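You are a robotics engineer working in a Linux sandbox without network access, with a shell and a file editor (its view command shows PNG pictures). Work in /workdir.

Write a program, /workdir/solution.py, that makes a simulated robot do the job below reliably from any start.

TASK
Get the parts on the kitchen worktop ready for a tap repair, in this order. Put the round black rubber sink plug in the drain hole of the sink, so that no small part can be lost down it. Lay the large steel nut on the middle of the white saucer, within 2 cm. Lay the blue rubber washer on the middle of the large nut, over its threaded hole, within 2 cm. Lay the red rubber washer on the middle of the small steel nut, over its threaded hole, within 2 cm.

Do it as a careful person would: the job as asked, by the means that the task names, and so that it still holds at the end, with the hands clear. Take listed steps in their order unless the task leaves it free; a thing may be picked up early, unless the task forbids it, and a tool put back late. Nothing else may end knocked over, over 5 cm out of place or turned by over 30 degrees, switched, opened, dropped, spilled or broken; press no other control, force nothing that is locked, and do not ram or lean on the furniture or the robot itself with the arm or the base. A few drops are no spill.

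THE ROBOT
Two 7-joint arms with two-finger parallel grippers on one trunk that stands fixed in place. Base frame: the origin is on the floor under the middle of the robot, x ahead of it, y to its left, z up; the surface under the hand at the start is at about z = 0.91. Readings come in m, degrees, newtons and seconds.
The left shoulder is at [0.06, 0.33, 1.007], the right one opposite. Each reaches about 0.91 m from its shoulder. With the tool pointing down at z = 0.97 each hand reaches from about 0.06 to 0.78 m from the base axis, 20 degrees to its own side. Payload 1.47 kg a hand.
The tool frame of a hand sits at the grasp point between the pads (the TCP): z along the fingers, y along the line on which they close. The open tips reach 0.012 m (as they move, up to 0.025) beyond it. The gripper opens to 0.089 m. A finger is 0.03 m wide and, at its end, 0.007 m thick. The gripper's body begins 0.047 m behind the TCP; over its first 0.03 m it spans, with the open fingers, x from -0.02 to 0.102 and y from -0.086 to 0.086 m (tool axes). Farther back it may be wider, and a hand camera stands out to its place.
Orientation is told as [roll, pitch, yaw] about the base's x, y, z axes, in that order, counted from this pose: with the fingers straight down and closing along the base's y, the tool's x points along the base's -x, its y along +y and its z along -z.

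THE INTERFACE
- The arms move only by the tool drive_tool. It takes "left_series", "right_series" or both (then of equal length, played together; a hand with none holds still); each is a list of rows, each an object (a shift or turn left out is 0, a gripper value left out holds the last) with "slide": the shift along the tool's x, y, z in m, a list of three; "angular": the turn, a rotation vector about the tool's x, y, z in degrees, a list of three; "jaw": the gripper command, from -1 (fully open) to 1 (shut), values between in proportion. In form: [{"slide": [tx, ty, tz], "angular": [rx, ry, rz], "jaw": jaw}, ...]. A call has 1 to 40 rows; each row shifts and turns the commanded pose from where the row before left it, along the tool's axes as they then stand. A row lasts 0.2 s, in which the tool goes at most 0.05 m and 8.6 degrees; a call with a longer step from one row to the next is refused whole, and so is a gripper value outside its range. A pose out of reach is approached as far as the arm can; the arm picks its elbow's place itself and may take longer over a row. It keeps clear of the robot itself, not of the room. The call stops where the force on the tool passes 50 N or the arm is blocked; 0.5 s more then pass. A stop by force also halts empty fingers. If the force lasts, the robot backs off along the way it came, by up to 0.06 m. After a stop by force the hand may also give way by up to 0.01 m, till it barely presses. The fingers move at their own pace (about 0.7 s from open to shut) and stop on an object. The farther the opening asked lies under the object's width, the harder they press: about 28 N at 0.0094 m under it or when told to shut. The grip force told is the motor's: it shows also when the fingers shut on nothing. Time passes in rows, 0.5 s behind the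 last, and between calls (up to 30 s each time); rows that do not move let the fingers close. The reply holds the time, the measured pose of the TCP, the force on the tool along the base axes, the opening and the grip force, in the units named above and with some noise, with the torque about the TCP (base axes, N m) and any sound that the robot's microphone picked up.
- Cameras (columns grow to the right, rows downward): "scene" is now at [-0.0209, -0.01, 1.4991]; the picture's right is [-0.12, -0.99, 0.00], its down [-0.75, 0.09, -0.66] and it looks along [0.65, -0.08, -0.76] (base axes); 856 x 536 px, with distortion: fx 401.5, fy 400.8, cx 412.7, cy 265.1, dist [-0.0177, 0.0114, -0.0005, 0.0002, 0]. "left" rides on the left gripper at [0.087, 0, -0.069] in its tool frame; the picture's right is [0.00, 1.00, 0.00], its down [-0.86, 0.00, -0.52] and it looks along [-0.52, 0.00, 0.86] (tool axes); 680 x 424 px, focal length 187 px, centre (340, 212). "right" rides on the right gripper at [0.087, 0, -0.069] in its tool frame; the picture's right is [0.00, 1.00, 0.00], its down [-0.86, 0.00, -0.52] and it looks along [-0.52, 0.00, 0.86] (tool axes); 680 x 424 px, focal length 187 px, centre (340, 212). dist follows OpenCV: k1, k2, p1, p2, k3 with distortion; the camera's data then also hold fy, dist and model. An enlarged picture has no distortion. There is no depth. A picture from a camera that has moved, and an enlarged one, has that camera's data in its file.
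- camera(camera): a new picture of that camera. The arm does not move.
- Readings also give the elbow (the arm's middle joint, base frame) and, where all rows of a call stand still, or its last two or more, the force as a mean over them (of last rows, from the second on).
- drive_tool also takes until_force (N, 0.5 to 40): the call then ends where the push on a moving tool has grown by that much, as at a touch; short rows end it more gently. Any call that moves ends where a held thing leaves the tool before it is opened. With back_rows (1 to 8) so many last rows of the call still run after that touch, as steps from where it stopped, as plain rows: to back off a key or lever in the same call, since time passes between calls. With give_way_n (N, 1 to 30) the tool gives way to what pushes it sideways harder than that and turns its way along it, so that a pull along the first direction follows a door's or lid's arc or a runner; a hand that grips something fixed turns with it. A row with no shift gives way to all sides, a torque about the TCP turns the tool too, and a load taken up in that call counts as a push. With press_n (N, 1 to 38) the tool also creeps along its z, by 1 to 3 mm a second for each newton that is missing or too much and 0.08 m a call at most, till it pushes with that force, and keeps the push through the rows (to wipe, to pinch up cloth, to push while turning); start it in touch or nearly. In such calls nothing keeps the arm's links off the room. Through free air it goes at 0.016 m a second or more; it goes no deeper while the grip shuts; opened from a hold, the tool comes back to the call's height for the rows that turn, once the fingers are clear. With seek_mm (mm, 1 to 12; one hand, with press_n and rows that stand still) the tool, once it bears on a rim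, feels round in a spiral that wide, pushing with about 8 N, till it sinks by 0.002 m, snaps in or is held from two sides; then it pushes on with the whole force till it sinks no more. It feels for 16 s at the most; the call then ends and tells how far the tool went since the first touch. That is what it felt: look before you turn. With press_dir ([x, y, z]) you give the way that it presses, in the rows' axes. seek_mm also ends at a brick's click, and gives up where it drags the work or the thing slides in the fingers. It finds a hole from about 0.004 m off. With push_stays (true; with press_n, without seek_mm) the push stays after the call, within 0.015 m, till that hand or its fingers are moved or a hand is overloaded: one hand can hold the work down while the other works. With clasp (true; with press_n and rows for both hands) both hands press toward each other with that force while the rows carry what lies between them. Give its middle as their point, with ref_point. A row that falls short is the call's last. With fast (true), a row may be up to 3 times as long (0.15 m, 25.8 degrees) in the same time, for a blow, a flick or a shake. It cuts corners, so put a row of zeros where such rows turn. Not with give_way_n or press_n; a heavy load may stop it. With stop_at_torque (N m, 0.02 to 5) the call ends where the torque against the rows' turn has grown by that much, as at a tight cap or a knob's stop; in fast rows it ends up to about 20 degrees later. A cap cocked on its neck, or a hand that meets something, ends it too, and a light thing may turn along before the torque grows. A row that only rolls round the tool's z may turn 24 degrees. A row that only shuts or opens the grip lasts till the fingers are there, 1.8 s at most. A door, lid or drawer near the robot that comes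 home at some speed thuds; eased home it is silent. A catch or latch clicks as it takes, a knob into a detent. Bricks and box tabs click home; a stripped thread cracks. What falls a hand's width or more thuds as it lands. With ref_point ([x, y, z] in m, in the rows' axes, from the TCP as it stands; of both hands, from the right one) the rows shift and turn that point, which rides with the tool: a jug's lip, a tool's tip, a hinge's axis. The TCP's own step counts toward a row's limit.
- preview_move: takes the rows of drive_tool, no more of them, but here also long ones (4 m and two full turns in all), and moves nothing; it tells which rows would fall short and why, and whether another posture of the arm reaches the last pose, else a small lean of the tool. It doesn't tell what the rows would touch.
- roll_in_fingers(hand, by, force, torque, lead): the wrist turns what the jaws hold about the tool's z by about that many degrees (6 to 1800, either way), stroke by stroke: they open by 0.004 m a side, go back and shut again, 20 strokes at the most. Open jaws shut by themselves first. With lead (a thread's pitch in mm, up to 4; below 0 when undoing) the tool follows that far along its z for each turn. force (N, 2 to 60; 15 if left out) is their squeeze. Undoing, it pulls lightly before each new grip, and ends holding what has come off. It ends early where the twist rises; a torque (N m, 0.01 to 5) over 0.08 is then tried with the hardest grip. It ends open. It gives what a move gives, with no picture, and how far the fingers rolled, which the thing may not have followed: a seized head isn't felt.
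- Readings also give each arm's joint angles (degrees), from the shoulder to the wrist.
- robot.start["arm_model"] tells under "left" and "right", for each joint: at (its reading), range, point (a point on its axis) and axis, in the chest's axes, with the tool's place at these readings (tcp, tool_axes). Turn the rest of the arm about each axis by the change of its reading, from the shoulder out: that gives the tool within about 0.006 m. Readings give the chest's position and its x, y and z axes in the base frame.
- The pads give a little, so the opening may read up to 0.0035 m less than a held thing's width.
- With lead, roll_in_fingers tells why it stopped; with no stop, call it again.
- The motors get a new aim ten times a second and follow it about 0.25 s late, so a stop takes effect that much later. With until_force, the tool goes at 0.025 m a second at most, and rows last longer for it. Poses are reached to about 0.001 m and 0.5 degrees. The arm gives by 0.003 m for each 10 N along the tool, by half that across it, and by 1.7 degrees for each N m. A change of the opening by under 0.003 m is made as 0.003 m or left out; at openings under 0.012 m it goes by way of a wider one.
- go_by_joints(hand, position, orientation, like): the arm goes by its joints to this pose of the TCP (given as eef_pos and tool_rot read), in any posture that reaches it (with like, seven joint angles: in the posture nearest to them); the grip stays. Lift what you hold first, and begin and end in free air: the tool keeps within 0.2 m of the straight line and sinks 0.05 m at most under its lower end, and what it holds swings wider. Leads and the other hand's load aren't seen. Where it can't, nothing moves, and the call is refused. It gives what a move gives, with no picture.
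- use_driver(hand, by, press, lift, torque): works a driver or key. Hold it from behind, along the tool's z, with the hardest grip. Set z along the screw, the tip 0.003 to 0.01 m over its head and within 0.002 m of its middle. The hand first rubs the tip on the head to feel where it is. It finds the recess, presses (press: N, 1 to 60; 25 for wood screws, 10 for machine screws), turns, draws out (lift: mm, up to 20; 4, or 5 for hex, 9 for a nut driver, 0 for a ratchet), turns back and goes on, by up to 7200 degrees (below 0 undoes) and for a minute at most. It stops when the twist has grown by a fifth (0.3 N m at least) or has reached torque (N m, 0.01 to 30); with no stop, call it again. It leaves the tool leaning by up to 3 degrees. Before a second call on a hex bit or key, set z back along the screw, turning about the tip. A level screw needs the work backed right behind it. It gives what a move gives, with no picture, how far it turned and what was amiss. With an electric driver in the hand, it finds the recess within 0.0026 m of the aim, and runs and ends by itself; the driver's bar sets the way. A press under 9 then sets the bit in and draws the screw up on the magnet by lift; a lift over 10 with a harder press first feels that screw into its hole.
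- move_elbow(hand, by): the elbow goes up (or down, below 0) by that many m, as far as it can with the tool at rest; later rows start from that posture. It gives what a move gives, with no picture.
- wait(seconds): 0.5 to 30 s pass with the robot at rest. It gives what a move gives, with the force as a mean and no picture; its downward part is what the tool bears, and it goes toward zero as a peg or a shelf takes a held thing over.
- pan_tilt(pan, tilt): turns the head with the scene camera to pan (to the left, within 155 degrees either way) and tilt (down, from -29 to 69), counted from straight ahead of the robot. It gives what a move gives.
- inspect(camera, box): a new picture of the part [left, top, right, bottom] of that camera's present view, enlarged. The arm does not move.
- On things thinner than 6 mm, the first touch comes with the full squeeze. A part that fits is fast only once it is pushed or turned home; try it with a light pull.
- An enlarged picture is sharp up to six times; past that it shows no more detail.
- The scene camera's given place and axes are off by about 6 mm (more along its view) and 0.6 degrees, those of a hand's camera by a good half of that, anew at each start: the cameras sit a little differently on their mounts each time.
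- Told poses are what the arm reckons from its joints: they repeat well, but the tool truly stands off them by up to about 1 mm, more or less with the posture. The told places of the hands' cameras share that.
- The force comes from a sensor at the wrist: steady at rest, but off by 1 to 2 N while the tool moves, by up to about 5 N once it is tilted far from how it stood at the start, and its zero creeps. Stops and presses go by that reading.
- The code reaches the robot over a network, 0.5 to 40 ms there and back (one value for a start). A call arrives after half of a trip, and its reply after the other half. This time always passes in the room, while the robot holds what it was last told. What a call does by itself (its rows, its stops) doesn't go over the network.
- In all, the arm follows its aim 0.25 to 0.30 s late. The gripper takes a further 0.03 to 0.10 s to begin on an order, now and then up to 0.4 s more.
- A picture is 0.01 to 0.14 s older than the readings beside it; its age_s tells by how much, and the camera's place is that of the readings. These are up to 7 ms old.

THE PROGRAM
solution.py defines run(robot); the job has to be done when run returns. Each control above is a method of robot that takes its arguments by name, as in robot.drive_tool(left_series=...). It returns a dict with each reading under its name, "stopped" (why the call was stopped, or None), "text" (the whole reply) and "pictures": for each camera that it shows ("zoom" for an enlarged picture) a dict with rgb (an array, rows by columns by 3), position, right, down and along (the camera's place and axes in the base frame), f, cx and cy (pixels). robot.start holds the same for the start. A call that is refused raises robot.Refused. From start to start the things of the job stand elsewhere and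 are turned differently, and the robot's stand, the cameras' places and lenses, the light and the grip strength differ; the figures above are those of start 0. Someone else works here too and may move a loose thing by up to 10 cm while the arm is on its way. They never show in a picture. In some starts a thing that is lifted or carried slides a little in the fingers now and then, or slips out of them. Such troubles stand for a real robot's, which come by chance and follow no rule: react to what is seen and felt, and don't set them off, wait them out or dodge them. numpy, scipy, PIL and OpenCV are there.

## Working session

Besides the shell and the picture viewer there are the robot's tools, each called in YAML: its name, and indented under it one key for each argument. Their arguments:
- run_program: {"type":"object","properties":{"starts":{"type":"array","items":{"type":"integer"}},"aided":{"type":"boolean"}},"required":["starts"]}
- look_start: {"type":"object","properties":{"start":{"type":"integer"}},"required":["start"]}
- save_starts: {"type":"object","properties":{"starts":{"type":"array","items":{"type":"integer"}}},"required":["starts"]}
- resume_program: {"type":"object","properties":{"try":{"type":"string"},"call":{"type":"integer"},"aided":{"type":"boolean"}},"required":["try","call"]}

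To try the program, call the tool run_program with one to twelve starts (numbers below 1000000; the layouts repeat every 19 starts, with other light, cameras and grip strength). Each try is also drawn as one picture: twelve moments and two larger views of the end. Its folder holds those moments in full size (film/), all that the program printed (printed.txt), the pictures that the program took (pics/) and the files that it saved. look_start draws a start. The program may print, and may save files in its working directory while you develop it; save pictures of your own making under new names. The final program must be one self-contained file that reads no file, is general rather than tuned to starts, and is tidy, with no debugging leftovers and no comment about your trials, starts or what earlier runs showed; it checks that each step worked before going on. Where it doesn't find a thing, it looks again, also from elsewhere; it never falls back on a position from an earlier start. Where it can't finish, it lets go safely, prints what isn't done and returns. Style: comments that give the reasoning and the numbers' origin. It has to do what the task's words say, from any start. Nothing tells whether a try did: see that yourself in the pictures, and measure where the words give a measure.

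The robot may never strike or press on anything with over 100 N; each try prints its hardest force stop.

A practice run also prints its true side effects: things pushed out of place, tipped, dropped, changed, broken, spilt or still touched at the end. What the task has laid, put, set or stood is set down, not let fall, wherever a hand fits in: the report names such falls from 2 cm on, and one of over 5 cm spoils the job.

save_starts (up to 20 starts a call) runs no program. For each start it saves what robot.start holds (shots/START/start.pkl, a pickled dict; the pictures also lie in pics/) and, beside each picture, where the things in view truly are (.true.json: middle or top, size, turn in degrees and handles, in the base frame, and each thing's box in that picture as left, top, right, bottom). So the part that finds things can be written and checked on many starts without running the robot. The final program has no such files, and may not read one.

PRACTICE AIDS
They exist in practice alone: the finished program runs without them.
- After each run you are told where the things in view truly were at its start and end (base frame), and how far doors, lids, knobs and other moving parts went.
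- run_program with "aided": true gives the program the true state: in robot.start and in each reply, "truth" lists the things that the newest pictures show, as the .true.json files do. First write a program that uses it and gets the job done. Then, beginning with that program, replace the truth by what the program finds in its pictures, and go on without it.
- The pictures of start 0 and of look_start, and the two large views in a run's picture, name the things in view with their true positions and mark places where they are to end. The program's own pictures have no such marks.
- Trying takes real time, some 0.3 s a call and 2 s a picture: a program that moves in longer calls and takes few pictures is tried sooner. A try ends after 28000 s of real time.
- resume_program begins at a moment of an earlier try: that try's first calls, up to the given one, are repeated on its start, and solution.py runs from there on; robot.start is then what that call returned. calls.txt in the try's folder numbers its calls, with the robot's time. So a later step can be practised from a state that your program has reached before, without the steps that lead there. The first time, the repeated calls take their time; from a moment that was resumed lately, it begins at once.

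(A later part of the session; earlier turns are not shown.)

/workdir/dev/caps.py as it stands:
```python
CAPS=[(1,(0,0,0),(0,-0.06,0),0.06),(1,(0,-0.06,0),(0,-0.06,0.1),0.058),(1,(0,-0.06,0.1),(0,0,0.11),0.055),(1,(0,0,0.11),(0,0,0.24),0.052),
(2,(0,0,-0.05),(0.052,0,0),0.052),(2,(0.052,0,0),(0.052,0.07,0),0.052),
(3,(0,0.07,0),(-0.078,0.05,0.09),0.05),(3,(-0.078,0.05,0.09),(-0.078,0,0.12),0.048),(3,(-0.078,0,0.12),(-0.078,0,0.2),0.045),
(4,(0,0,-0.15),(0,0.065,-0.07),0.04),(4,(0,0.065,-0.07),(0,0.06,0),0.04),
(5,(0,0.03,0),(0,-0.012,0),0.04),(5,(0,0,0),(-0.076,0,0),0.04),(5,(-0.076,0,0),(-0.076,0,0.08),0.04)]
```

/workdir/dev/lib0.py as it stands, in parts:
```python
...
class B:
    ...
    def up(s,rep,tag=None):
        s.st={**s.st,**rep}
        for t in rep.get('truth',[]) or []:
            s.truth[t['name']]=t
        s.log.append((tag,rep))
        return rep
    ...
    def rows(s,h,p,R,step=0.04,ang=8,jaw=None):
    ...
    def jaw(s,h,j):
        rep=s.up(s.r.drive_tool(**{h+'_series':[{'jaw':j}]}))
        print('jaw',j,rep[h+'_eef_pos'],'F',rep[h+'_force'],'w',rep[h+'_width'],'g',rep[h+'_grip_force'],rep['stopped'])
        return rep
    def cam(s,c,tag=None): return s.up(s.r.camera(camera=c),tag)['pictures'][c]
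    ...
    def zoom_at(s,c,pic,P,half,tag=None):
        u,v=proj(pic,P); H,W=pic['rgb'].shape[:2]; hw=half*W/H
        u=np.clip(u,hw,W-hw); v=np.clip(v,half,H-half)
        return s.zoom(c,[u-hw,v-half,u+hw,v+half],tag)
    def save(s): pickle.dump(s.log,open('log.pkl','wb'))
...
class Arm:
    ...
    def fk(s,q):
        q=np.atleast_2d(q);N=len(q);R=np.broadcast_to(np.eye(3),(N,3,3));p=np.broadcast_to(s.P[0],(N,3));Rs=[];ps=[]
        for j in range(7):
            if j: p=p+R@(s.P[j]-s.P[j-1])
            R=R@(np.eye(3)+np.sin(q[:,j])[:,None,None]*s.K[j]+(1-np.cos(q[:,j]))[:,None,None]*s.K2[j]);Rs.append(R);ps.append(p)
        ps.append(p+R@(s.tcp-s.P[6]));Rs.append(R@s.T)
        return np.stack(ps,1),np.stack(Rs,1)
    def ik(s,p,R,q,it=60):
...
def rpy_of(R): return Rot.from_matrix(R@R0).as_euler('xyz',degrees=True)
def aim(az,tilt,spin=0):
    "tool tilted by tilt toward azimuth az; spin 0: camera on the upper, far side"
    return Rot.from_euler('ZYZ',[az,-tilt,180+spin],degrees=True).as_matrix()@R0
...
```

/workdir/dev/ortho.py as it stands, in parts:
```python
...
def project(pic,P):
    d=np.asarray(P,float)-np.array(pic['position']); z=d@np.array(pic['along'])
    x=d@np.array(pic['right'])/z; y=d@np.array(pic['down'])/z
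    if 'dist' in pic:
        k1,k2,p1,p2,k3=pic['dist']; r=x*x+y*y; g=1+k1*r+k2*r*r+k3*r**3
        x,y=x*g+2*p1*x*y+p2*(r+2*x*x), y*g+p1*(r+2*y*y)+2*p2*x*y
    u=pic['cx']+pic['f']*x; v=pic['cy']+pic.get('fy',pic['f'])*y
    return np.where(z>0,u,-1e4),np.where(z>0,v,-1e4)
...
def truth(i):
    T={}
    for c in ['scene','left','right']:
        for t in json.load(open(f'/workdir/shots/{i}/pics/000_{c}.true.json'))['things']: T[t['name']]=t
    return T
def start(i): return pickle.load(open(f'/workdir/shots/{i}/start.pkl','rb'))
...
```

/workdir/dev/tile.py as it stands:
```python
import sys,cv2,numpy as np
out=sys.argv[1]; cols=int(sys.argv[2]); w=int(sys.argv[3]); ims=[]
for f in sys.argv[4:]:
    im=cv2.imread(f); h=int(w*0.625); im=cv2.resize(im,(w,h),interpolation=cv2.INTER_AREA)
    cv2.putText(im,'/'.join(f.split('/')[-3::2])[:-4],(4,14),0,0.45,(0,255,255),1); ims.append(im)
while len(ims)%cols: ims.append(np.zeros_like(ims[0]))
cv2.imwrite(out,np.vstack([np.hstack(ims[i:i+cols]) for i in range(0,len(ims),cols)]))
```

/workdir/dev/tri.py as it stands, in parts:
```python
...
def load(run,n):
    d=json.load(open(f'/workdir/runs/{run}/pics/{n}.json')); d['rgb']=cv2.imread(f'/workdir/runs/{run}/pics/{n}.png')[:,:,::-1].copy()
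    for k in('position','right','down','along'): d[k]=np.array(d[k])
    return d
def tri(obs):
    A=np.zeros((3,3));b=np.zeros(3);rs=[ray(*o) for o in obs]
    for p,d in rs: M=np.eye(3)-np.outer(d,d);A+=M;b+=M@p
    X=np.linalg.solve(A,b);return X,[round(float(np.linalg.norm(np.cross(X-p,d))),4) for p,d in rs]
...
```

View /workdir/dev/t.png

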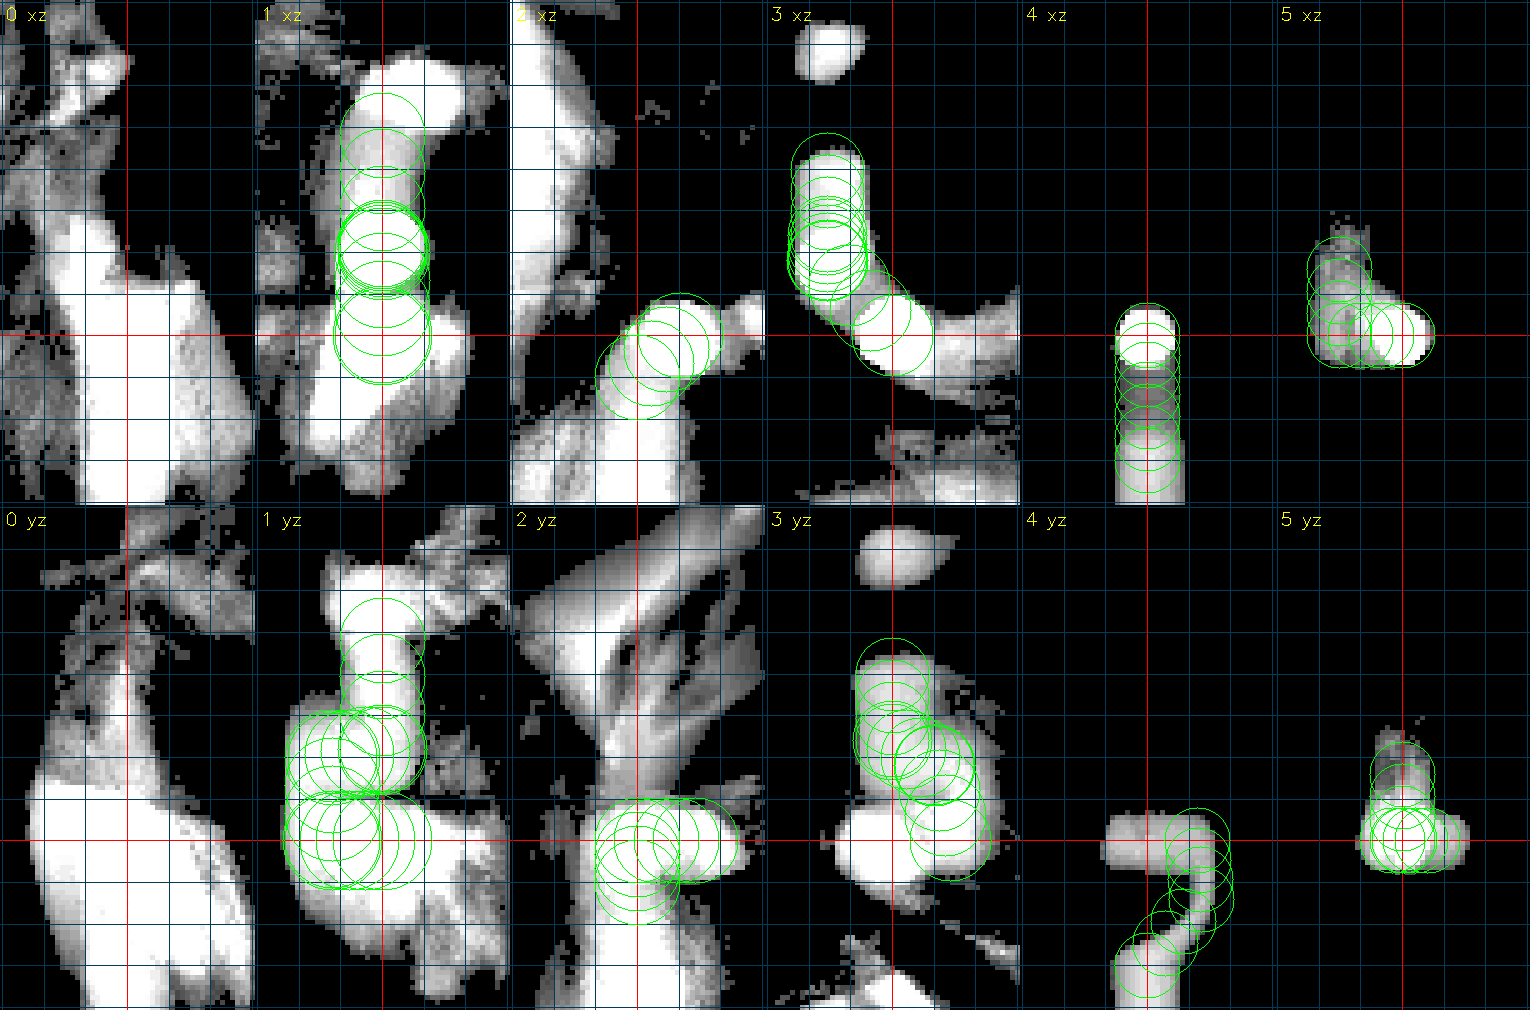

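```bash
cd /workdir
cat dev/lib0.py > solution.py; cat >> solution.py <<'E'
def run(robot):
    b=B(robot); rng=np.random.default_rng(1)
    def go(h,p,R,tag='path',**k): return b.go(h,p,rpy_of(R).round(2),**k)
    b.up(robot.pan_tilt(pan=0,tilt=45))
    for h,s in(('right',-1),('left',1)):
        go(h,[0.36,s*0.33,1.1],aim(0,0,180))
        q7=b.st[h+'_joint angles'][6]
        r=b.st['text']; print([l for l in r.split('\n') if 'allow' in l])
        sp=-np.sign(q7)*s
        go(h,[0.36,s*0.33,1.1],aim(0,0,sp*90)); print(b.st[h+'_joint angles'])
        go(h,[0.38,s*0.33,1.1],aim(0,0,0)); print(b.st[h+'_joint angles'])
        for i in range(14):
            p=[rng.uniform(0.3,0.45),s*rng.uniform(0.0,0.45),rng.uniform(1.0,1.1)]
            go(h,p,aim(np.degrees(np.arctan2(p[1]-s*0.33,p[0]))+rng.uniform(-60,60),rng.uniform(0,35),0)); print(b.st[h+'_joint angles'])
            if i in(5,9):
                for by in(0.1,-0.03,0.1):
                    e=b.st[h+'_elbow'];b.up(robot.move_elbow(hand=h,by=by),'elbow');print('elbow',by,e,b.st[h+'_elbow'],b.st[h+'_joint angles'],b.st['t'],b.st['stopped'])
        go(h,[0.36,s*0.33,1.1],aim(0,0,0))
    h='left';P=np.array(b.truth['sink plug']['centre']);D=np.array(b.truth['sink outlet']['top'])
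    b.jaw(h,0)
    R=aim(-45,0,0)
    go(h,[0.4,P[1],1.0],R);go(h,[P[0],P[1],0.99],R)
    pic=b.cam(h);b.zoom_at(h,pic,P,50)
    b.up(robot.drive_tool(left_series=b.rows(h,np.array([P[0],P[1],0.93]),R,0.003),until_force=3),'x');print(b.st['left_eef_pos'],b.st['stopped'])
    go(h,np.array(b.st['left_eef_pos'])+[0,0,0.002],R); b.jaw(h,1)
    pic=b.cam(h);b.zoom_at(h,pic,P,50)
    go(h,[P[0],P[1],1.0],R);go(h,[0.42,P[1],1.0],R)
    pic=b.cam('right');print(b.truth['sink plug'])
    go('right',[0.42,-0.2,0.98],aim(90,60,0));pic=b.cam('right');b.zoom_at('right',pic,[0.42,P[1],0.975],36)
    go(h,[0.44,D[1],1.0],R);go(h,[0.44,D[1],1.0],aim(60,0,0));R=aim(60,0,0);go(h,[0.47,D[1],0.9],R);go(h,[D[0],D[1],0.84],R)
    pic=b.cam(h);b.zoom_at(h,pic,D,70);print(b.truth['sink plug'],b.truth['sink outlet'])
    r=go(h,[D[0],D[1],0.785],R,step=0.003,until_force=3);print(r['text'][-300:])
    pic=b.cam(h);b.zoom_at(h,pic,D,70);print(b.truth['sink plug'])
    for f in(8,15,25):
        r=b.up(robot.drive_tool(left_series=[{}]*8,press_n=f));print(f,r['left_eef_pos'],r['left_force'],r['left_width'],r['text'].split('head pan')[1])
        b.cam(h);print(b.truth['sink plug'])
    b.jaw(h,0.2);go(h,[D[0],D[1],0.85],R);pic=b.cam(h);b.zoom_at(h,pic,D,50);print(b.truth['sink plug'])
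    go(h,[0.47,D[1],0.98],R);go(h,[0.38,0.4,1.05],R)
    pic=b.cam('scene');b.zoom_at('scene',pic,D,45)
    b.save()
E
python3 - <<'E'
s=open('/workdir/solution.py').read()
s=s.replace("P=np.array(b.truth['sink plug']['centre'])","P=np.array(b.truth['sink plug']['centre'])")
open('/workdir/solution.py','w').write(s)
E
```

```text
(no output)
```

run_program:
  starts: [14]
  aided: true

```text
start 14: the program crashed; ended at 51 s after 55 calls; force stops 0; side effects: none; picture: runs/005_start14/film.png
truly, at the start (base frame, m): sink plug middle [0.511, -0.094, 0.925], turned 31.0 degrees; sink outlet top [0.525, 0.345, 0.767], turned -90.0 degrees; m sixteen nut middle [0.276, -0.333, 0.916], turned -53.0 degrees; saucer middle [0.53, -0.371, 0.919], turned 63.0 degrees; trap washer middle [0.38, -0.26, 0.911], turned -66.0 degrees; hose washer middle [0.279, -0.296, 0.911], turned 77.0 degrees; m ten nut middle [0.524, -0.216, 0.914], turned -62.0 degrees; key tag middle [0.32, -0.439, 0.911], turned 0.0 degrees; tap lever middle [0.623, 0.026, 1.064], turned to -0.0 degrees (shut 0.0, open 28.0); dishwasher start key middle [0.248, -0.315, 0.815], slid to -0.0 (shut 0.0, open 0.003); dish cloth middle [0.608, 0.105, 0.997], its own corners [[0.633, 0.07, 0.944], [0.598, 0.156, 0.957], [0.579, 0.151, 0.958], [0.611, 0.064, 0.945]], 20% lying open; kettle lid middle [0.661, -0.639, 1.136], turned to -0.0 degrees (shut 0.0, open 82.0)
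truly, at the end (base frame, m): sink plug middle [0.511, -0.094, 0.925], turned 31.0 degrees; sink outlet top [0.525, 0.345, 0.767], turned -90.0 degrees; m sixteen nut middle [0.276, -0.333, 0.916], turned -53.0 degrees; saucer middle [0.53, -0.371, 0.919], turned 63.0 degrees; trap washer middle [0.38, -0.26, 0.911], turned -66.0 degrees; hose washer middle [0.279, -0.296, 0.911], turned 77.0 degrees; m ten nut middle [0.524, -0.216, 0.914], turned -62.0 degrees; key tag middle [0.32, -0.439, 0.911], turned 0.0 degrees; dish cloth middle [0.608, 0.105, 0.997], its own corners [[0.633, 0.07, 0.944], [0.598, 0.156, 0.957], [0.579, 0.151, 0.958], [0.611, 0.064, 0.945]], 20% lying open; tap lever middle [0.623, 0.026, 1.064], turned to -0.0 degrees (shut 0.0, open 28.0); sponge middle [0.582, 0.6, 0.926]; kettle cord middle [0.747, -0.266, 0.945]; tea towel middle [0.02, 0.617, 1.018], its own corners [[0.023, 0.648, 0.642], [0.009, 0.588, 0.646], [-0.008, 0.594, 1.241], [0.024, 0.649, 1.227]], 4% lying open
truly, parts that move: tap lever turns from 0 (shut) to 28 (open) degrees: -0 at the start, -0 to -0 on the way, -0 at the end; dishwasher start key slides from 0 (shut) to 3 (open) mm: -0 at the start, -0 to -0 on the way, -0 at the end; kettle lid turns from 0 (shut) to 82 (open) degrees: -0 at the start, -0 to -0 on the way, -0 at the end
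0.3, 0.0, -0.5] w 0.0889 t 41.3 None []
[141.9, -91.6, -24.1, 120.3, -52.4, 156.7, -175.1]
elbow 0.1 [0.305, 0.4951, 1.0459] [0.305, 0.4951, 1.0459] [141.9, -91.6, -24.1, 120.3, -52.4, 156.7, -175.1] 42.2 None
elbow -0.03 [0.305, 0.4951, 1.0459] [0.305, 0.4951, 1.0459] [141.9, -91.6, -24.1, 120.3, -52.4, 156.7, -175.1] 43.1 None
elbow 0.1 [0.305, 0.4951, 1.0459] [0.305, 0.4951, 1.0459] [141.9, -91.6, -24.1, 120.3, -52.4, 156.7, -175.1] 44.0 None
go left [0.388  0.3779 1.0726] [  0.    15.69 170.83] -> [0.3346, 0.3056, 1.0985] [6.7, 12.5, -92.0] F [0.1, -0.1, -0.6] w 0.0889 t 44.8 None []
[141.9, -91.6, -24.1, 120.3, -52.4, 156.7, -175.1]
go left [0.3552 0.0494 1.0203] [  0.    10.99 115.74] -> [0.3346, 0.3056, 1.0985] [6.7, 12.5, -92.0] F [0.3, -0.1, -0.5] w 0.0889 t 45.6 None []
[141.9, -91.6, -24.1, 120.3, -52.4, 156.7, -175.1]
go left [0.347  0.2595 1.0972] [   0.     27.69 -158.52] -> [0.3346, 0.3056, 1.0985] [6.7, 12.5, -92.0] F [0.1, -0.2, -0.2] w 0.0889 t 46.4 None []
[141.9, -91.6, -24.1, 120.3, -52.4, 156.7, -175.1]
go left [0.4139 0.2686 1.0918] [  -0.     17.51 -165.68] -> [0.3346, 0.3056, 1.0985] [6.7, 12.5, -92.0] F [0.2, 0.0, -0.4] w 0.0889 t 47.2 None []
[141.9, -91.6, -24.1, 120.3, -52.4, 156.7, -175.1]
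go left [0.36 0.33 1.1 ] [  0.   0. 180.] -> [0.3346, 0.3056, 1.0985] [6.7, 12.5, -92.0] F [0.2, -0.2, -0.3] w 0.0889 t 48.0 None []
jaw 0 [0.3346, 0.3056, 1.0985] F [0.2, -0.3, -0.3] w 0.044 g 0.1 None
go left [ 0.4   -0.094  1.   ] [  0.   0. 135.] -> [0.3346, 0.3056, 1.0985] [6.7, 12.5, -92.0] F [-0.1, -0.2, -0.4] w 0.044 t 49.9 None []
go left [ 0.511 -0.094  0.99 ] [  0.   0. 135.] -> [0.3346, 0.3056, 1.0985] [6.7, 12.5, -92.0] F [0.2, -0.2, -0.6] w 0.044 t 50.7 None []
Traceback (most recent call last):
  File "solution.py", line 105, in run
    b.up(robot.drive_tool(left_series=b.rows(h,np.array([P[0],P[1],0.93]),R,0.003),until_force=3),'x');print(b.st['left_eef_pos'],b.st['stopped'])
         ~~~~~~~~~~~~~~~~^^^^^^^^^^^^^^^^^^^^^^^^^^^^^^^^^^^^^^^^^^^^^^^^^^^^^^^^^^^^^^^^^^^^^^^^
Refused: the rows must be a list of 1 to 40 entries
```

```bash
cd /workdir; head -8 runs/005_start14/printed.txt | cut -c1-150; sed -i 's/sp=-np.sign(q7)\*s/sp=np.sign(q7)*s/' solution.py
```

```text
go right [ 0.36 -0.33  1.1 ] [ 0.  0. -0.] -> [0.3594, -0.3297, 1.0998] [-0.1, 0.1, 0.0] F [-0.2, 0.1, 0.2] w 0.0889 t 2.1 None []
["right joints allow a turn about the tool's z of: [40.0, -360.0]"]
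go right [ 0.36 -0.33  1.1 ] [  0.   0. -90.] -> [0.3603, -0.3301, 1.1003] [0.1, -0.2, -47.8] F [-0.1, 0.1, 0.1] w 0.0889 t 4.1 None []
[-90.7, -68.4, 40.8, 120.8, 42.1, 114.4, 175.3]
go right [ 0.38 -0.33  1.1 ] [  0.   0. 180.] -> [0.3601, -0.3303, 1.1001] [0.1, -0.1, -47.8] F [-0.1, 0.1, 0.0] w 0.0889 t 4.9 None []
[-90.7, -68.3, 40.8, 120.8, 42.0, 114.4, 175.2]
go right [ 0.3768 -0.4277  1.0144] [   0.     10.91 -140.7 ] -> [0.3601, -0.3302, 1.1001] [0.1, -0.1, -47.8] F [-0.1, 0.1, 0.0] w 0.0889 t 5.7 None []
[-90.7, -68.3, 40.8, 120.8, 42.0, 114.4, 175.2]
```

run_program:
  starts: [14]
  aided: true

```text
start 14: the program ran to its end; ended at 140 s after 88 calls; force stops 0; side effects: none; picture: runs/006_start14/film.png
truly, at the start (base frame, m): sink plug middle [0.511, -0.094, 0.925], turned 31.0 degrees; sink outlet top [0.525, 0.345, 0.767], turned -90.0 degrees; m sixteen nut middle [0.276, -0.333, 0.916], turned -53.0 degrees; saucer middle [0.53, -0.371, 0.919], turned 63.0 degrees; trap washer middle [0.38, -0.26, 0.911], turned -66.0 degrees; hose washer middle [0.279, -0.296, 0.911], turned 77.0 degrees; m ten nut middle [0.524, -0.216, 0.914], turned -62.0 degrees; key tag middle [0.32, -0.439, 0.911], turned 0.0 degrees; tap lever middle [0.623, 0.026, 1.064], turned to -0.0 degrees (shut 0.0, open 28.0); dishwasher start key middle [0.248, -0.315, 0.815], slid to -0.0 (shut 0.0, open 0.003); dish cloth middle [0.608, 0.105, 0.997], its own corners [[0.633, 0.07, 0.944], [0.598, 0.156, 0.957], [0.579, 0.151, 0.958], [0.611, 0.064, 0.945]], 20% lying open; kettle lid middle [0.661, -0.639, 1.136], turned to -0.0 degrees (shut 0.0, open 82.0)
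truly, at the end (base frame, m): sink plug middle [0.527, 0.345, 0.78], turned 137.0 degrees; sink outlet top [0.525, 0.345, 0.767], turned -90.0 degrees; m sixteen nut middle [0.276, -0.333, 0.916], turned -53.0 degrees; trap washer middle [0.38, -0.26, 0.911], turned -66.0 degrees; hose washer middle [0.279, -0.296, 0.911], turned 77.0 degrees; m ten nut middle [0.524, -0.216, 0.914], turned -62.0 degrees; dishwasher start key middle [0.248, -0.315, 0.815], slid to -0.0 (shut 0.0, open 0.003); key tag middle [0.32, -0.439, 0.911], turned 0.0 degrees; sponge middle [0.582, 0.6, 0.926]; tap lever middle [0.623, 0.026, 1.064], turned to -0.0 degrees (shut 0.0, open 28.0); kettle cord middle [0.747, -0.266, 0.945]; dish cloth middle [0.608, 0.105, 0.997], its own corners [[0.633, 0.07, 0.944], [0.598, 0.156, 0.957], [0.579, 0.151, 0.958], [0.611, 0.064, 0.945]], 20% lying open; washing-up liquid bottle middle [0.715, 0.6, 1.04], turned -48.0 degrees; bottle cap middle [0.715, 0.6, 1.165], turned -48.0 degrees; tea towel middle [0.021, 0.615, 1.019], its own corners [[0.029, 0.648, 0.643], [0.017, 0.59, 0.647], [-0.019, 0.6, 1.242], [0.023, 0.649, 1.228]], 4% lying open; kettle plug middle [0.829, -0.078, 1.075], turned -90.0 degrees
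truly, parts that move: tap lever turns from 0 (shut) to 28 (open) degrees: -0 at the start, -0 to -0 on the way, -0 at the end; dishwasher start key slides from 0 (shut) to 3 (open) mm: -0 at the start, -0 to -0 on the way, -0 at the end; kettle lid turns from 0 (shut) to 82 (open) degrees: -0 at the start, -0 to -0 on the way, -0 at the end; kettle switch turns from 0 (shut) to 14 (open) degrees: 0 at the start, 0 to 0 on the way, 0 at the end; cutlery drawer slides from 0 (shut) to 420 (open) mm: 0 at the start, 0 to 0 on the way, 0 at the end; soap pump slides from 0 (shut) to 13 (open) mm: -0 at the start, -0 to -0 on the way, -0 at the end
  ] [   0.    0. -120.] -> [0.4696, 0.3453, 0.9005] [0.1, 0.0, -119.9] F [-0.3, -0.4, -0.9] w 0.0147 t 122.0 None []
go left [0.525 0.345 0.84 ] [   0.    0. -120.] -> [0.5252, 0.3455, 0.8396] [0.0, 0.1, -119.9] F [-0.8, -0.1, -0.6] w 0.0147 t 123.4 None []
{'name': 'sink plug', 'centre': [0.525, 0.345, 0.82], 'size': [0.054, 0.054, 0.026], 'yaw': 137.0, 'tilt': 0, 'foot_top_z': [0.807, 0.833]} {'name': 'sink outlet', 'top': [0.525, 0.345, 0.767], 'size': [0.024, 0.024], 'yaw': -90.0}
go left [0.525 0.345 0.785] [   0.    0. -120.] -> [0.5254, 0.3455, 0.7994] [0.1, 0.0, -119.9] F [-0.4, 0.4, 0.0] w 0.0147 t 127.2 stopped in row 16 (left hand): the force on the tool changed by as much as was asked; the commanded pose now lies on the row's line, as far along as the tool got []
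20.0]
chest position: [0.0001, 0.0001, 1.007]
chest axes: [[1.0, 0.0, 0.0], [0.0, 1.0, 0.0], [0.0, 0.0, 1.0]]
head pan, tilt: [-0.1, 44.9]
stopped in row 16 (left hand): the force on the tool changed by as much as was asked; the commanded pose now lies on the row's line, as far along as the tool got
{'name': 'sink plug', 'centre': [0.525, 0.345, 0.78], 'size': [0.054, 0.054, 0.026], 'yaw': 137.0, 'tilt': 0, 'foot_top_z': [0.767, 0.793]}
8 [0.5261, 0.3455, 0.7996] [-3.8, 0.5, 7.9] 0.0147 , tilt: [-0.1, 44.9]
{'name': 'sink plug', 'centre': [0.526, 0.345, 0.78], 'size': [0.054, 0.054, 0.026], 'yaw': 137.0, 'tilt': 0, 'foot_top_z': [0.767, 0.793]}
15 [0.5268, 0.3454, 0.7994] [-5.8, 0.5, 15.0] 0.0147 , tilt: [-0.1, 44.9]
{'name': 'sink plug', 'centre': [0.527, 0.345, 0.78], 'size': [0.054, 0.054, 0.026], 'yaw': 137.0, 'tilt': 0, 'foot_top_z': [0.767, 0.793]}
25 [0.5278, 0.3454, 0.7991] [-7.6, 0.1, 23.6] 0.0147 , tilt: [-0.1, 44.9]
{'name': 'sink plug', 'centre': [0.528, 0.345, 0.78], 'size': [0.054, 0.054, 0.026], 'yaw': 137.0, 'tilt': 0, 'foot_top_z': [0.767, 0.793]}
jaw 0.2 [0.5274, 0.3454, 0.7993] F [-0.2, 0.4, -0.3] w 0.0356 g 0.1 None
go left [0.525 0.345 0.85 ] [   0.    0. -120.] -> [0.5233, 0.3452, 0.8364] [-0.1, -0.1, -120.0] F [-0.4, 0.1, -0.7] w 0.0356 t 137.1 None []
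{'name': 'sink plug', 'centre': [0.527, 0.345, 0.78], 'size': [0.054, 0.054, 0.026], 'yaw': 137.0, 'tilt': 0, 'foot_top_z': [0.767, 0.793]}
go left [0.47  0.345 0.98 ] [   0.    0. -120.] -> [0.4706, 0.3446, 0.9807] [0.0, 0.0, -119.9] F [-0.6, 0.0, -0.4] w 0.0356 t 138.7 None []
go left [0.38 0.4  1.05] [   0.    0. -120.] -> [0.3801, 0.4007, 1.0496] [0.0, -0.1, -119.9] F [-0.2, 0.3, -0.5] w 0.0356 t 140.3 None []
```

```bash
cd /workdir; P=runs/006_start14/pics; python3 dev/tile.py dev/t.png 3 520 $(ls $P/*_zoom.png) $(ls $P/*_left.png | sed -n '2p;4p'); grep -A1 -E "^(go|elbow)" runs/006_start14/printed.txt | grep -E "^(\[|elbow)" | head -44 | cut -c1-150
```

```text
["right joints allow a turn about the tool's z of: [40.0, -360.0]"]
[-31.4, -37.4, 20.8, 125.2, 12.5, 90.4, 75.7]
[-10.0, -30.5, 7.1, 123.0, 3.7, 87.2, -4.4]
[-4.1, -35.0, -15.8, 141.3, 0.2, 66.8, -56.8]
[-13.6, -35.2, 4.5, 136.2, 2.4, 77.9, -9.7]
[4.7, -29.7, 4.7, 136.0, 9.4, 65.6, -41.2]
[3.2, -30.1, 23.1, 133.7, 12.0, 64.7, 0.1]
[24.6, -25.5, -8.3, 135.8, 32.2, 59.5, -81.6]
[-26.9, -58.5, 45.3, 150.5, 21.1, 50.5, 30.0]
elbow 0.1 [-0.129, -0.1921, 1.191] [-0.0699, -0.3929, 1.2668] [26.7, -39.1, 1.8, 149.3, -33.5, 55.3, 72.9] 22.7 None
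elbow -0.03 [-0.0699, -0.3929, 1.2668] [-0.117, -0.278, 1.2412] [-8.1, -46.8, 30.7, 151.1, -3.8, 47.6, 49.3] 24.1 None
elbow 0.1 [-0.117, -0.278, 1.2412] [-0.081, -0.376, 1.2648] [20.4, -39.8, 6.7, 149.9, -29.3, 53.1, 69.5] 25.4 None
[55.4, -36.4, -17.7, 141.9, -13.7, 49.2, 1.3]
[55.4, -36.4, -17.7, 141.9, -13.7, 49.2, 1.4]
[11.7, -48.6, -8.1, 149.2, -29.5, 59.0, 52.7]
[21.7, -43.5, 8.3, 142.8, -19.6, 65.4, 61.9]
elbow 0.1 [-0.095, -0.384, 1.255] [-0.095, -0.384, 1.255] [21.7, -43.6, 8.2, 142.8, -19.5, 65.4, 61.8] 34.0 None
elbow -0.03 [-0.095, -0.384, 1.255] [-0.132, -0.2882, 1.2311] [-5.4, -50.2, 27.0, 143.6, 1.1, 62.1, 43.7] 35.3 None
elbow 0.1 [-0.132, -0.2882, 1.2311] [-0.095, -0.3858, 1.255] [22.3, -43.5, 7.8, 142.8, -19.9, 65.4, 62.1] 36.5 None
[40.0, -40.1, -36.4, 137.2, -21.0, 71.5, -17.9]
[30.8, -65.9, -28.6, 140.9, -20.5, 85.4, -22.2]
[59.5, -41.5, -18.3, 143.7, -1.3, 50.2, -20.1]
[60.3, -48.1, -24.5, 148.4, -2.2, 48.0, -31.4]
["left joints allow a turn about the tool's z of: [80.0, -360.0]"]
[8.7, -34.0, -5.9, 125.4, -3.3, 88.6, -86.1]
[-13.2, -30.9, 9.4, 123.3, 4.8, 87.2, -5.2]
[3.3, -57.6, 10.5, 145.4, 15.6, 72.2, -20.6]
[-22.9, -77.2, 25.7, 150.5, 13.7, 75.5, 24.1]
[18.1, -33.0, 5.3, 137.6, 25.8, 55.1, -51.5]
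[-13.8, -56.4, 0.4, 153.8, 4.8, 72.4, -22.1]
[18.8, -14.4, 12.0, 120.9, 11.3, 69.3, -64.4]
[16.8, -34.1, 19.8, 138.8, 23.4, 50.4, -27.3]
elbow 0.1 [-0.0631, 0.349, 1.277] [-0.044, 0.3759, 1.2822] [28.6, -32.4, 10.3, 139.3, 15.2, 48.4, -21.1] 69.9 None
elbow -0.03 [-0.044, 0.3759, 1.2822] [-0.0959, 0.2831, 1.2561] [-5.8, -41.0, 36.1, 137.1, 39.7, 58.2, -39.9] 71.3 None
elbow 0.1 [-0.0959, 0.2831, 1.2561] [-0.0539, 0.361, 1.2801] [22.0, -33.1, 15.6, 139.0, 19.7, 49.4, -24.7] 72.5 None
[-0.4, -47.5, 20.7, 143.7, 10.6, 54.1, 10.5]
[-16.3, -44.5, 29.0, 141.9, 13.4, 73.8, 48.9]
[3.3, -39.2, 43.6, 139.8, 15.8, 50.5, 26.7]
[6.3, -52.1, 21.6, 147.1, 14.2, 67.6, 11.6]
elbow 0.1 [-0.1418, 0.3329, 1.2261] [-0.1088, 0.399, 1.2421] [24.8, -48.0, 8.9, 147.3, 0.2, 65.9, 24.5] 81.3 None
elbow -0.03 [-0.1088, 0.399, 1.2421] [-0.152, 0.2919, 1.212] [-3.5, -55.3, 27.9, 146.3, 21.5, 70.0, 4.7] 82.6 None
elbow 0.1 [-0.152, 0.2919, 1.212] [-0.122, 0.3771, 1.238] [18.4, -48.9, 13.4, 147.2, 4.9, 66.0, 20.1] 83.8 None
[10.7, -43.9, -15.9, 139.4, -8.4, 68.1, -9.3]
[39.2, -21.5, 1.9, 132.3, 5.6, 59.3, -25.6]
```

View /workdir/dev/t.png

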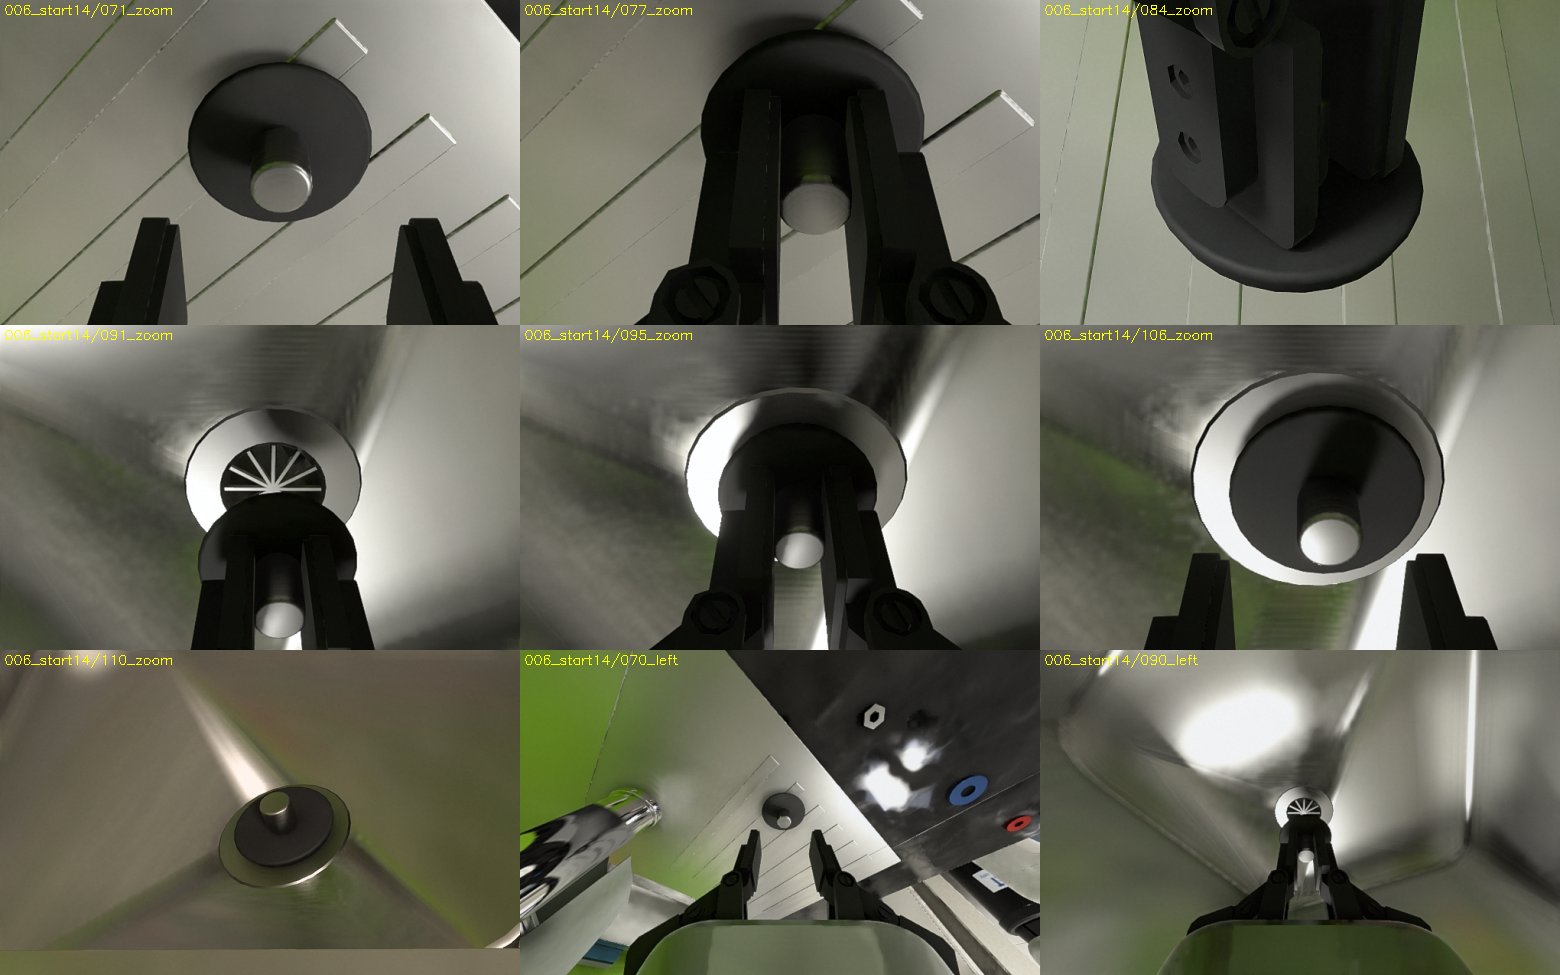

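```bash
cd /workdir
cat > dev/x.py <<'E'
import pickle,numpy as np,cv2,sys
sys.path.insert(0,'dev')
from lib0 import *
np.set_printoptions(precision=0,suppress=True,linewidth=150)
log=pickle.load(open('runs/006_start14/log.pkl','rb'))
arms={h:Arm(log[0][1]['arm_model'][h],np.array(log[0][1]['chest position'])) for h in('left','right')}
prev=log[0][1];M=[]
for tag,r in log[1:]:
    if 'left_eef_pos' not in r: continue
    for h in arms:
        a,b=np.array(prev[h+'_joint angles']),np.array(r[h+'_joint angles'])
        if abs(a-b).max()>8 and tag!='elbow': M.append((h,a,b))
    prev=r
pickle.dump((arms,M),open('dev/moves.pkl','wb'))
for h,a,b in M:
    arm=arms[h];(p0,p1),(Ra,Rb)=[x[:,7] for x in arm.fk(np.radians([a,b]))]
    rv=Rot.from_matrix(Ra.T@Rb).as_rotvec();q=np.radians(a)
    for t in np.linspace(0,1,30): q,e=arm.ik(p0+t*(p1-p0),Ra@Rot.from_rotvec(t*rv).as_matrix(),q,2)
    ps,_=arm.fk(np.vstack([q,np.radians(b)]))
    print(h[0],b,np.degrees(q[0])-b,'elbow err mm',np.linalg.norm(ps[0,3]-ps[1,3])*1000//1)
E
python3 dev/x.py
```

```text
r [-31. -37.  21. 125.  12.  90.  76.] [-1. -0.  1. -0.  0.  0. -1.] elbow err mm 3.0
r [-10. -30.   7. 123.   4.  87.  -4.] [ 0.  0. -0.  0. -0. -0.  0.] elbow err mm 0.0
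r [ -4. -35. -16. 141.   0.  67. -57.] [-0.  0.  0. -0.  0.  0. -0.] elbow err mm 1.0
r [-14. -35.   4. 136.   2.  78. -10.] [ 1.  0. -1.  0. -1. -0.  1.] elbow err mm 4.0
r [  5. -30.   5. 136.   9.  66. -41.] [-1. -0.  0. -0.  0.  0. -0.] elbow err mm 1.0
r [  3. -30.  23. 134.  12.  65.   0.] [-0. -0.  0. -0.  0.  0. -0.] elbow err mm 1.0
r [ 25. -26.  -8. 136.  32.  60. -82.] [-0.  0.  0. -0.  0.  0. -0.] elbow err mm 0.0
r [-27. -58.  45. 150.  21.  50.  30.] [ 0.  0. -0.  0. -0. -0.  0.] elbow err mm 1.0
r [ 55. -36. -18. 142. -14.  49.   1.] [ 1. -0. -0. -0. -0.  0.  0.] elbow err mm 1.0
r [ 12. -49.  -8. 149. -30.  59.  53.] [ 0. -0. -0. -0. -0.  0.  0.] elbow err mm 0.0
r [ 22. -44.   8. 143. -20.  65.  62.] [ 0.  0. -0. -0. -0.  0.  0.] elbow err mm 0.0
r [ 40. -40. -36. 137. -21.  72. -18.] [-0.  0.  0.  0.  0. -0. -0.] elbow err mm 1.0
r [ 31. -66. -29. 141. -20.  85. -22.] [ 0. -0. -0. -0. -0.  0.  0.] elbow err mm 0.0
r [ 60. -42. -18. 144.  -1.  50. -20.] [ 1. -0. -1. -0. -1.  0.  0.] elbow err mm 2.0
r [ 60. -48. -24. 148.  -2.  48. -31.] [ 0. -0. -0. -0. -0.  0.  0.] elbow err mm 0.0
r [ 28. -37. -19. 125. -11.  90.  13.] [-0.  0.  0.  0.  0. -0. -0.] elbow err mm 0.0
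l [  31.  -37.  -20.  125.  -12.   90. -166.] [-0.  0.  0.  0.  0. -0. -0.] elbow err mm 0.0
l [  9. -34.  -6. 125.  -3.  89. -86.] [-1.  0.  0.  0.  0. -0. -0.] elbow err mm 1.0
l [-13. -31.   9. 123.   5.  87.  -5.] [ 1.  0. -1.  0. -0. -0.  0.] elbow err mm 2.0
l [  3. -58.  10. 145.  16.  72. -21.] [-0. -0.  0. -0.  0.  0. -0.] elbow err mm 1.0
l [-23. -77.  26. 150.  14.  76.  24.] [ 1.  0. -0.  0. -0. -0.  0.] elbow err mm 3.0
l [ 18. -33.   5. 138.  26.  55. -52.] [-1. -0.  1. -0.  0.  0. -0.] elbow err mm 2.0
l [-14. -56.   0. 154.   5.  72. -22.] [-0. -0.  0. -0.  0.  0. -0.] elbow err mm 0.0
l [ 19. -14.  12. 121.  11.  69. -64.] [-0. -0.  0. -0.  0.  0. -0.] elbow err mm 0.0
l [ 17. -34.  20. 139.  23.  50. -27.] [-0. -0.  0. -0.  0.  0. -0.] elbow err mm 0.0
l [ -0. -48.  21. 144.  11.  54.  10.] [-0. -0.  0. -0.  0.  0. -0.] elbow err mm 1.0
l [-16. -44.  29. 142.  13.  74.  49.] [-1. -0.  0. -0.  0.  0. -0.] elbow err mm 2.0
l [  3. -39.  44. 140.  16.  50.  27.] [ 0.  0. -0.  0. -0. -0.  0.] elbow err mm 0.0
l [  6. -52.  22. 147.  14.  68.  12.] [ 0.  0. -0.  0. -0. -0.  0.] elbow err mm 1.0
l [ 11. -44. -16. 139.  -8.  68.  -9.] [-1.  0.  0.  0.  0. -0. -0.] elbow err mm 2.0
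l [ 39. -22.   2. 132.   6.  59. -26.] [ 1.  0. -1.  0. -1. -0.  0.] elbow err mm 2.0
l [  7. -56.  14. 146.  -6.  68.  40.] [-1. -0.  0.  0.  0. -0. -0.] elbow err mm 2.0
l [  7. -36.   6. 134.  -5.  67.  27.] [ 0.  0. -0. -0. -0.  0.  0.] elbow err mm 0.0
l [  9. -35.  -6. 126.  -4.  88.   4.] [ 0. -0. -0. -0. -0.  0.  0.] elbow err mm 0.0
l [32. 15. 22. 94. -6. 73. 10.] [ 1. -0. -1.  0.  0. -0. -0.] elbow err mm 1.0
l [ 30.  31.  19.  73. -10.  78.   3.] [ 0. -0. -0.  0.  0. -0. -0.] elbow err mm 0.0
l [ 31.  31.  19.  71. -10.  80.   3.] [-0.  0.  0. -0. -0.  0.  0.] elbow err mm 0.0
l [32. 17. 21. 91. -6. 73.  9.] [-0.  0.  0. -0. -0.  0.  0.] elbow err mm 0.0
r [ 76. -67. -77. 146.  -6.  47. -78.] [ 0. -1. -0. -0. -1.  0.  1.] elbow err mm 3.0
l [  6. -19.  -7. 130.  -3.  69. -45.] [ 0. -0. -0. -0. -0.  0.  0.] elbow err mm 0.0
l [ -8. -18.   5. 130.   2.  69.  56.] [ 0.  0. -0.  0. -0. -0.  0.] elbow err mm 0.0
l [ -8.  -6.   6. 136.   1.  51.  57.] [-0. -0.  0.  0.  0. -0. -0.] elbow err mm 0.0
l [ -8.  10.   6. 128.  -2.  42.  59.] [-0.  0.  0. -0. -0.  0.  0.] elbow err mm 0.0
l [ -8. -12.   5. 127.   1.  65.  57.] [-0. -0.  0. -0.  0.  0. -0.] elbow err mm 0.0
l [-11. -30.  -1. 131.  -0.  79.  48.] [ 0. -0. -0. -0. -0.  0.  0.] elbow err mm 0.0
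```

```bash
cd /workdir
cat > dev/x.py <<'E'
from tri import *
RODS=[((0.124,-0.319,0.90),(0.124,-0.319,1.055),0.025),
((0.135,-0.319,1.062),(0.03,-0.319,1.072),0.013),
((0.115,-0.30,1.02),(0.024,-0.098,1.056),0.014),
((0.03,-0.11,1.05),(0.03,-0.11,1.03),0.013),
((0.30,-0.423,1.075),(0.28,-0.423,1.075),0.02),
((0.27,-0.423,1.07),(0.238,-0.424,1.03),0.005),((0.238,-0.424,1.03),(0.235,-0.43,0.975),0.005),((0.235,-0.43,0.975),(0.25,-0.47,0.925),0.005),((0.25,-0.47,0.925),(0.24,-0.56,0.915),0.005),((0.24,-0.56,0.915),(0.165,-0.895,0.915),0.005)]
for z in(0.955,0.98,1.005): RODS.append(((0.106,-0.277,z),(0.066,-0.19,z+0.014),0.014))
ims=[];o=np.array([0.525,0.645,0])
for n in('011_left','014_left','017_left','026_left','039_right','032_left'):
    p=load('003_start4',n);im=p['rgb'][:,:,::-1].copy();M=np.zeros(im.shape[:2],'u1')
    for a,b,r in RODS:
        for t in np.linspace(0,1,60):
            P=np.array(a)*(1-t)+np.array(b)*t+o;d=P-p['position'];n0=d/np.linalg.norm(d);e1=np.cross(n0,[0,0.3,1]);e1/=np.linalg.norm(e1);e2=np.cross(n0,e1);th=np.linspace(0,6.28,16)[:,None]
            C=P+r*(np.cos(th)*e1+np.sin(th)*e2)
            if ((C-p['position'])@p['along']).min()>0.01:
                u,v=project(p,C);cv2.fillConvexPoly(M,np.c_[u,v].round().astype('i4'),1)
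    im[cv2.morphologyEx(M,cv2.MORPH_GRADIENT,np.ones((2,2)))>0]=(255,0,255)
    for R in([(-0.21,0.22),(0.25,0.22),(0.25,-0.505),(-0.21,-0.505)],[(-0.165,0.18),(0.165,0.18),(0.165,-0.177),(-0.165,-0.177)],[(0.31,0.29),(0.31,-1.3),(-0.295,-1.3),(-0.295,0.29)]):
        for i in range(4):
            t=np.linspace(0,1,80)[:,None];P=np.array([*R[i],0.912])*(1-t)+np.array([*R[i-1],0.912])*t+o
            for u,v in zip(*project(p,P)):
                if 0<=u<680 and 0<=v<424: im[int(v+.5)%424,int(u+.5)%680]=(0,0,255)
    ims.append(im[:340])
cv2.imwrite('/workdir/dev/t.png',np.vstack([np.hstack(ims[:2]),np.hstack(ims[2:4]),np.hstack(ims[4:])]))
E
cd dev; python3 x.py
```

```text
(no output)
```

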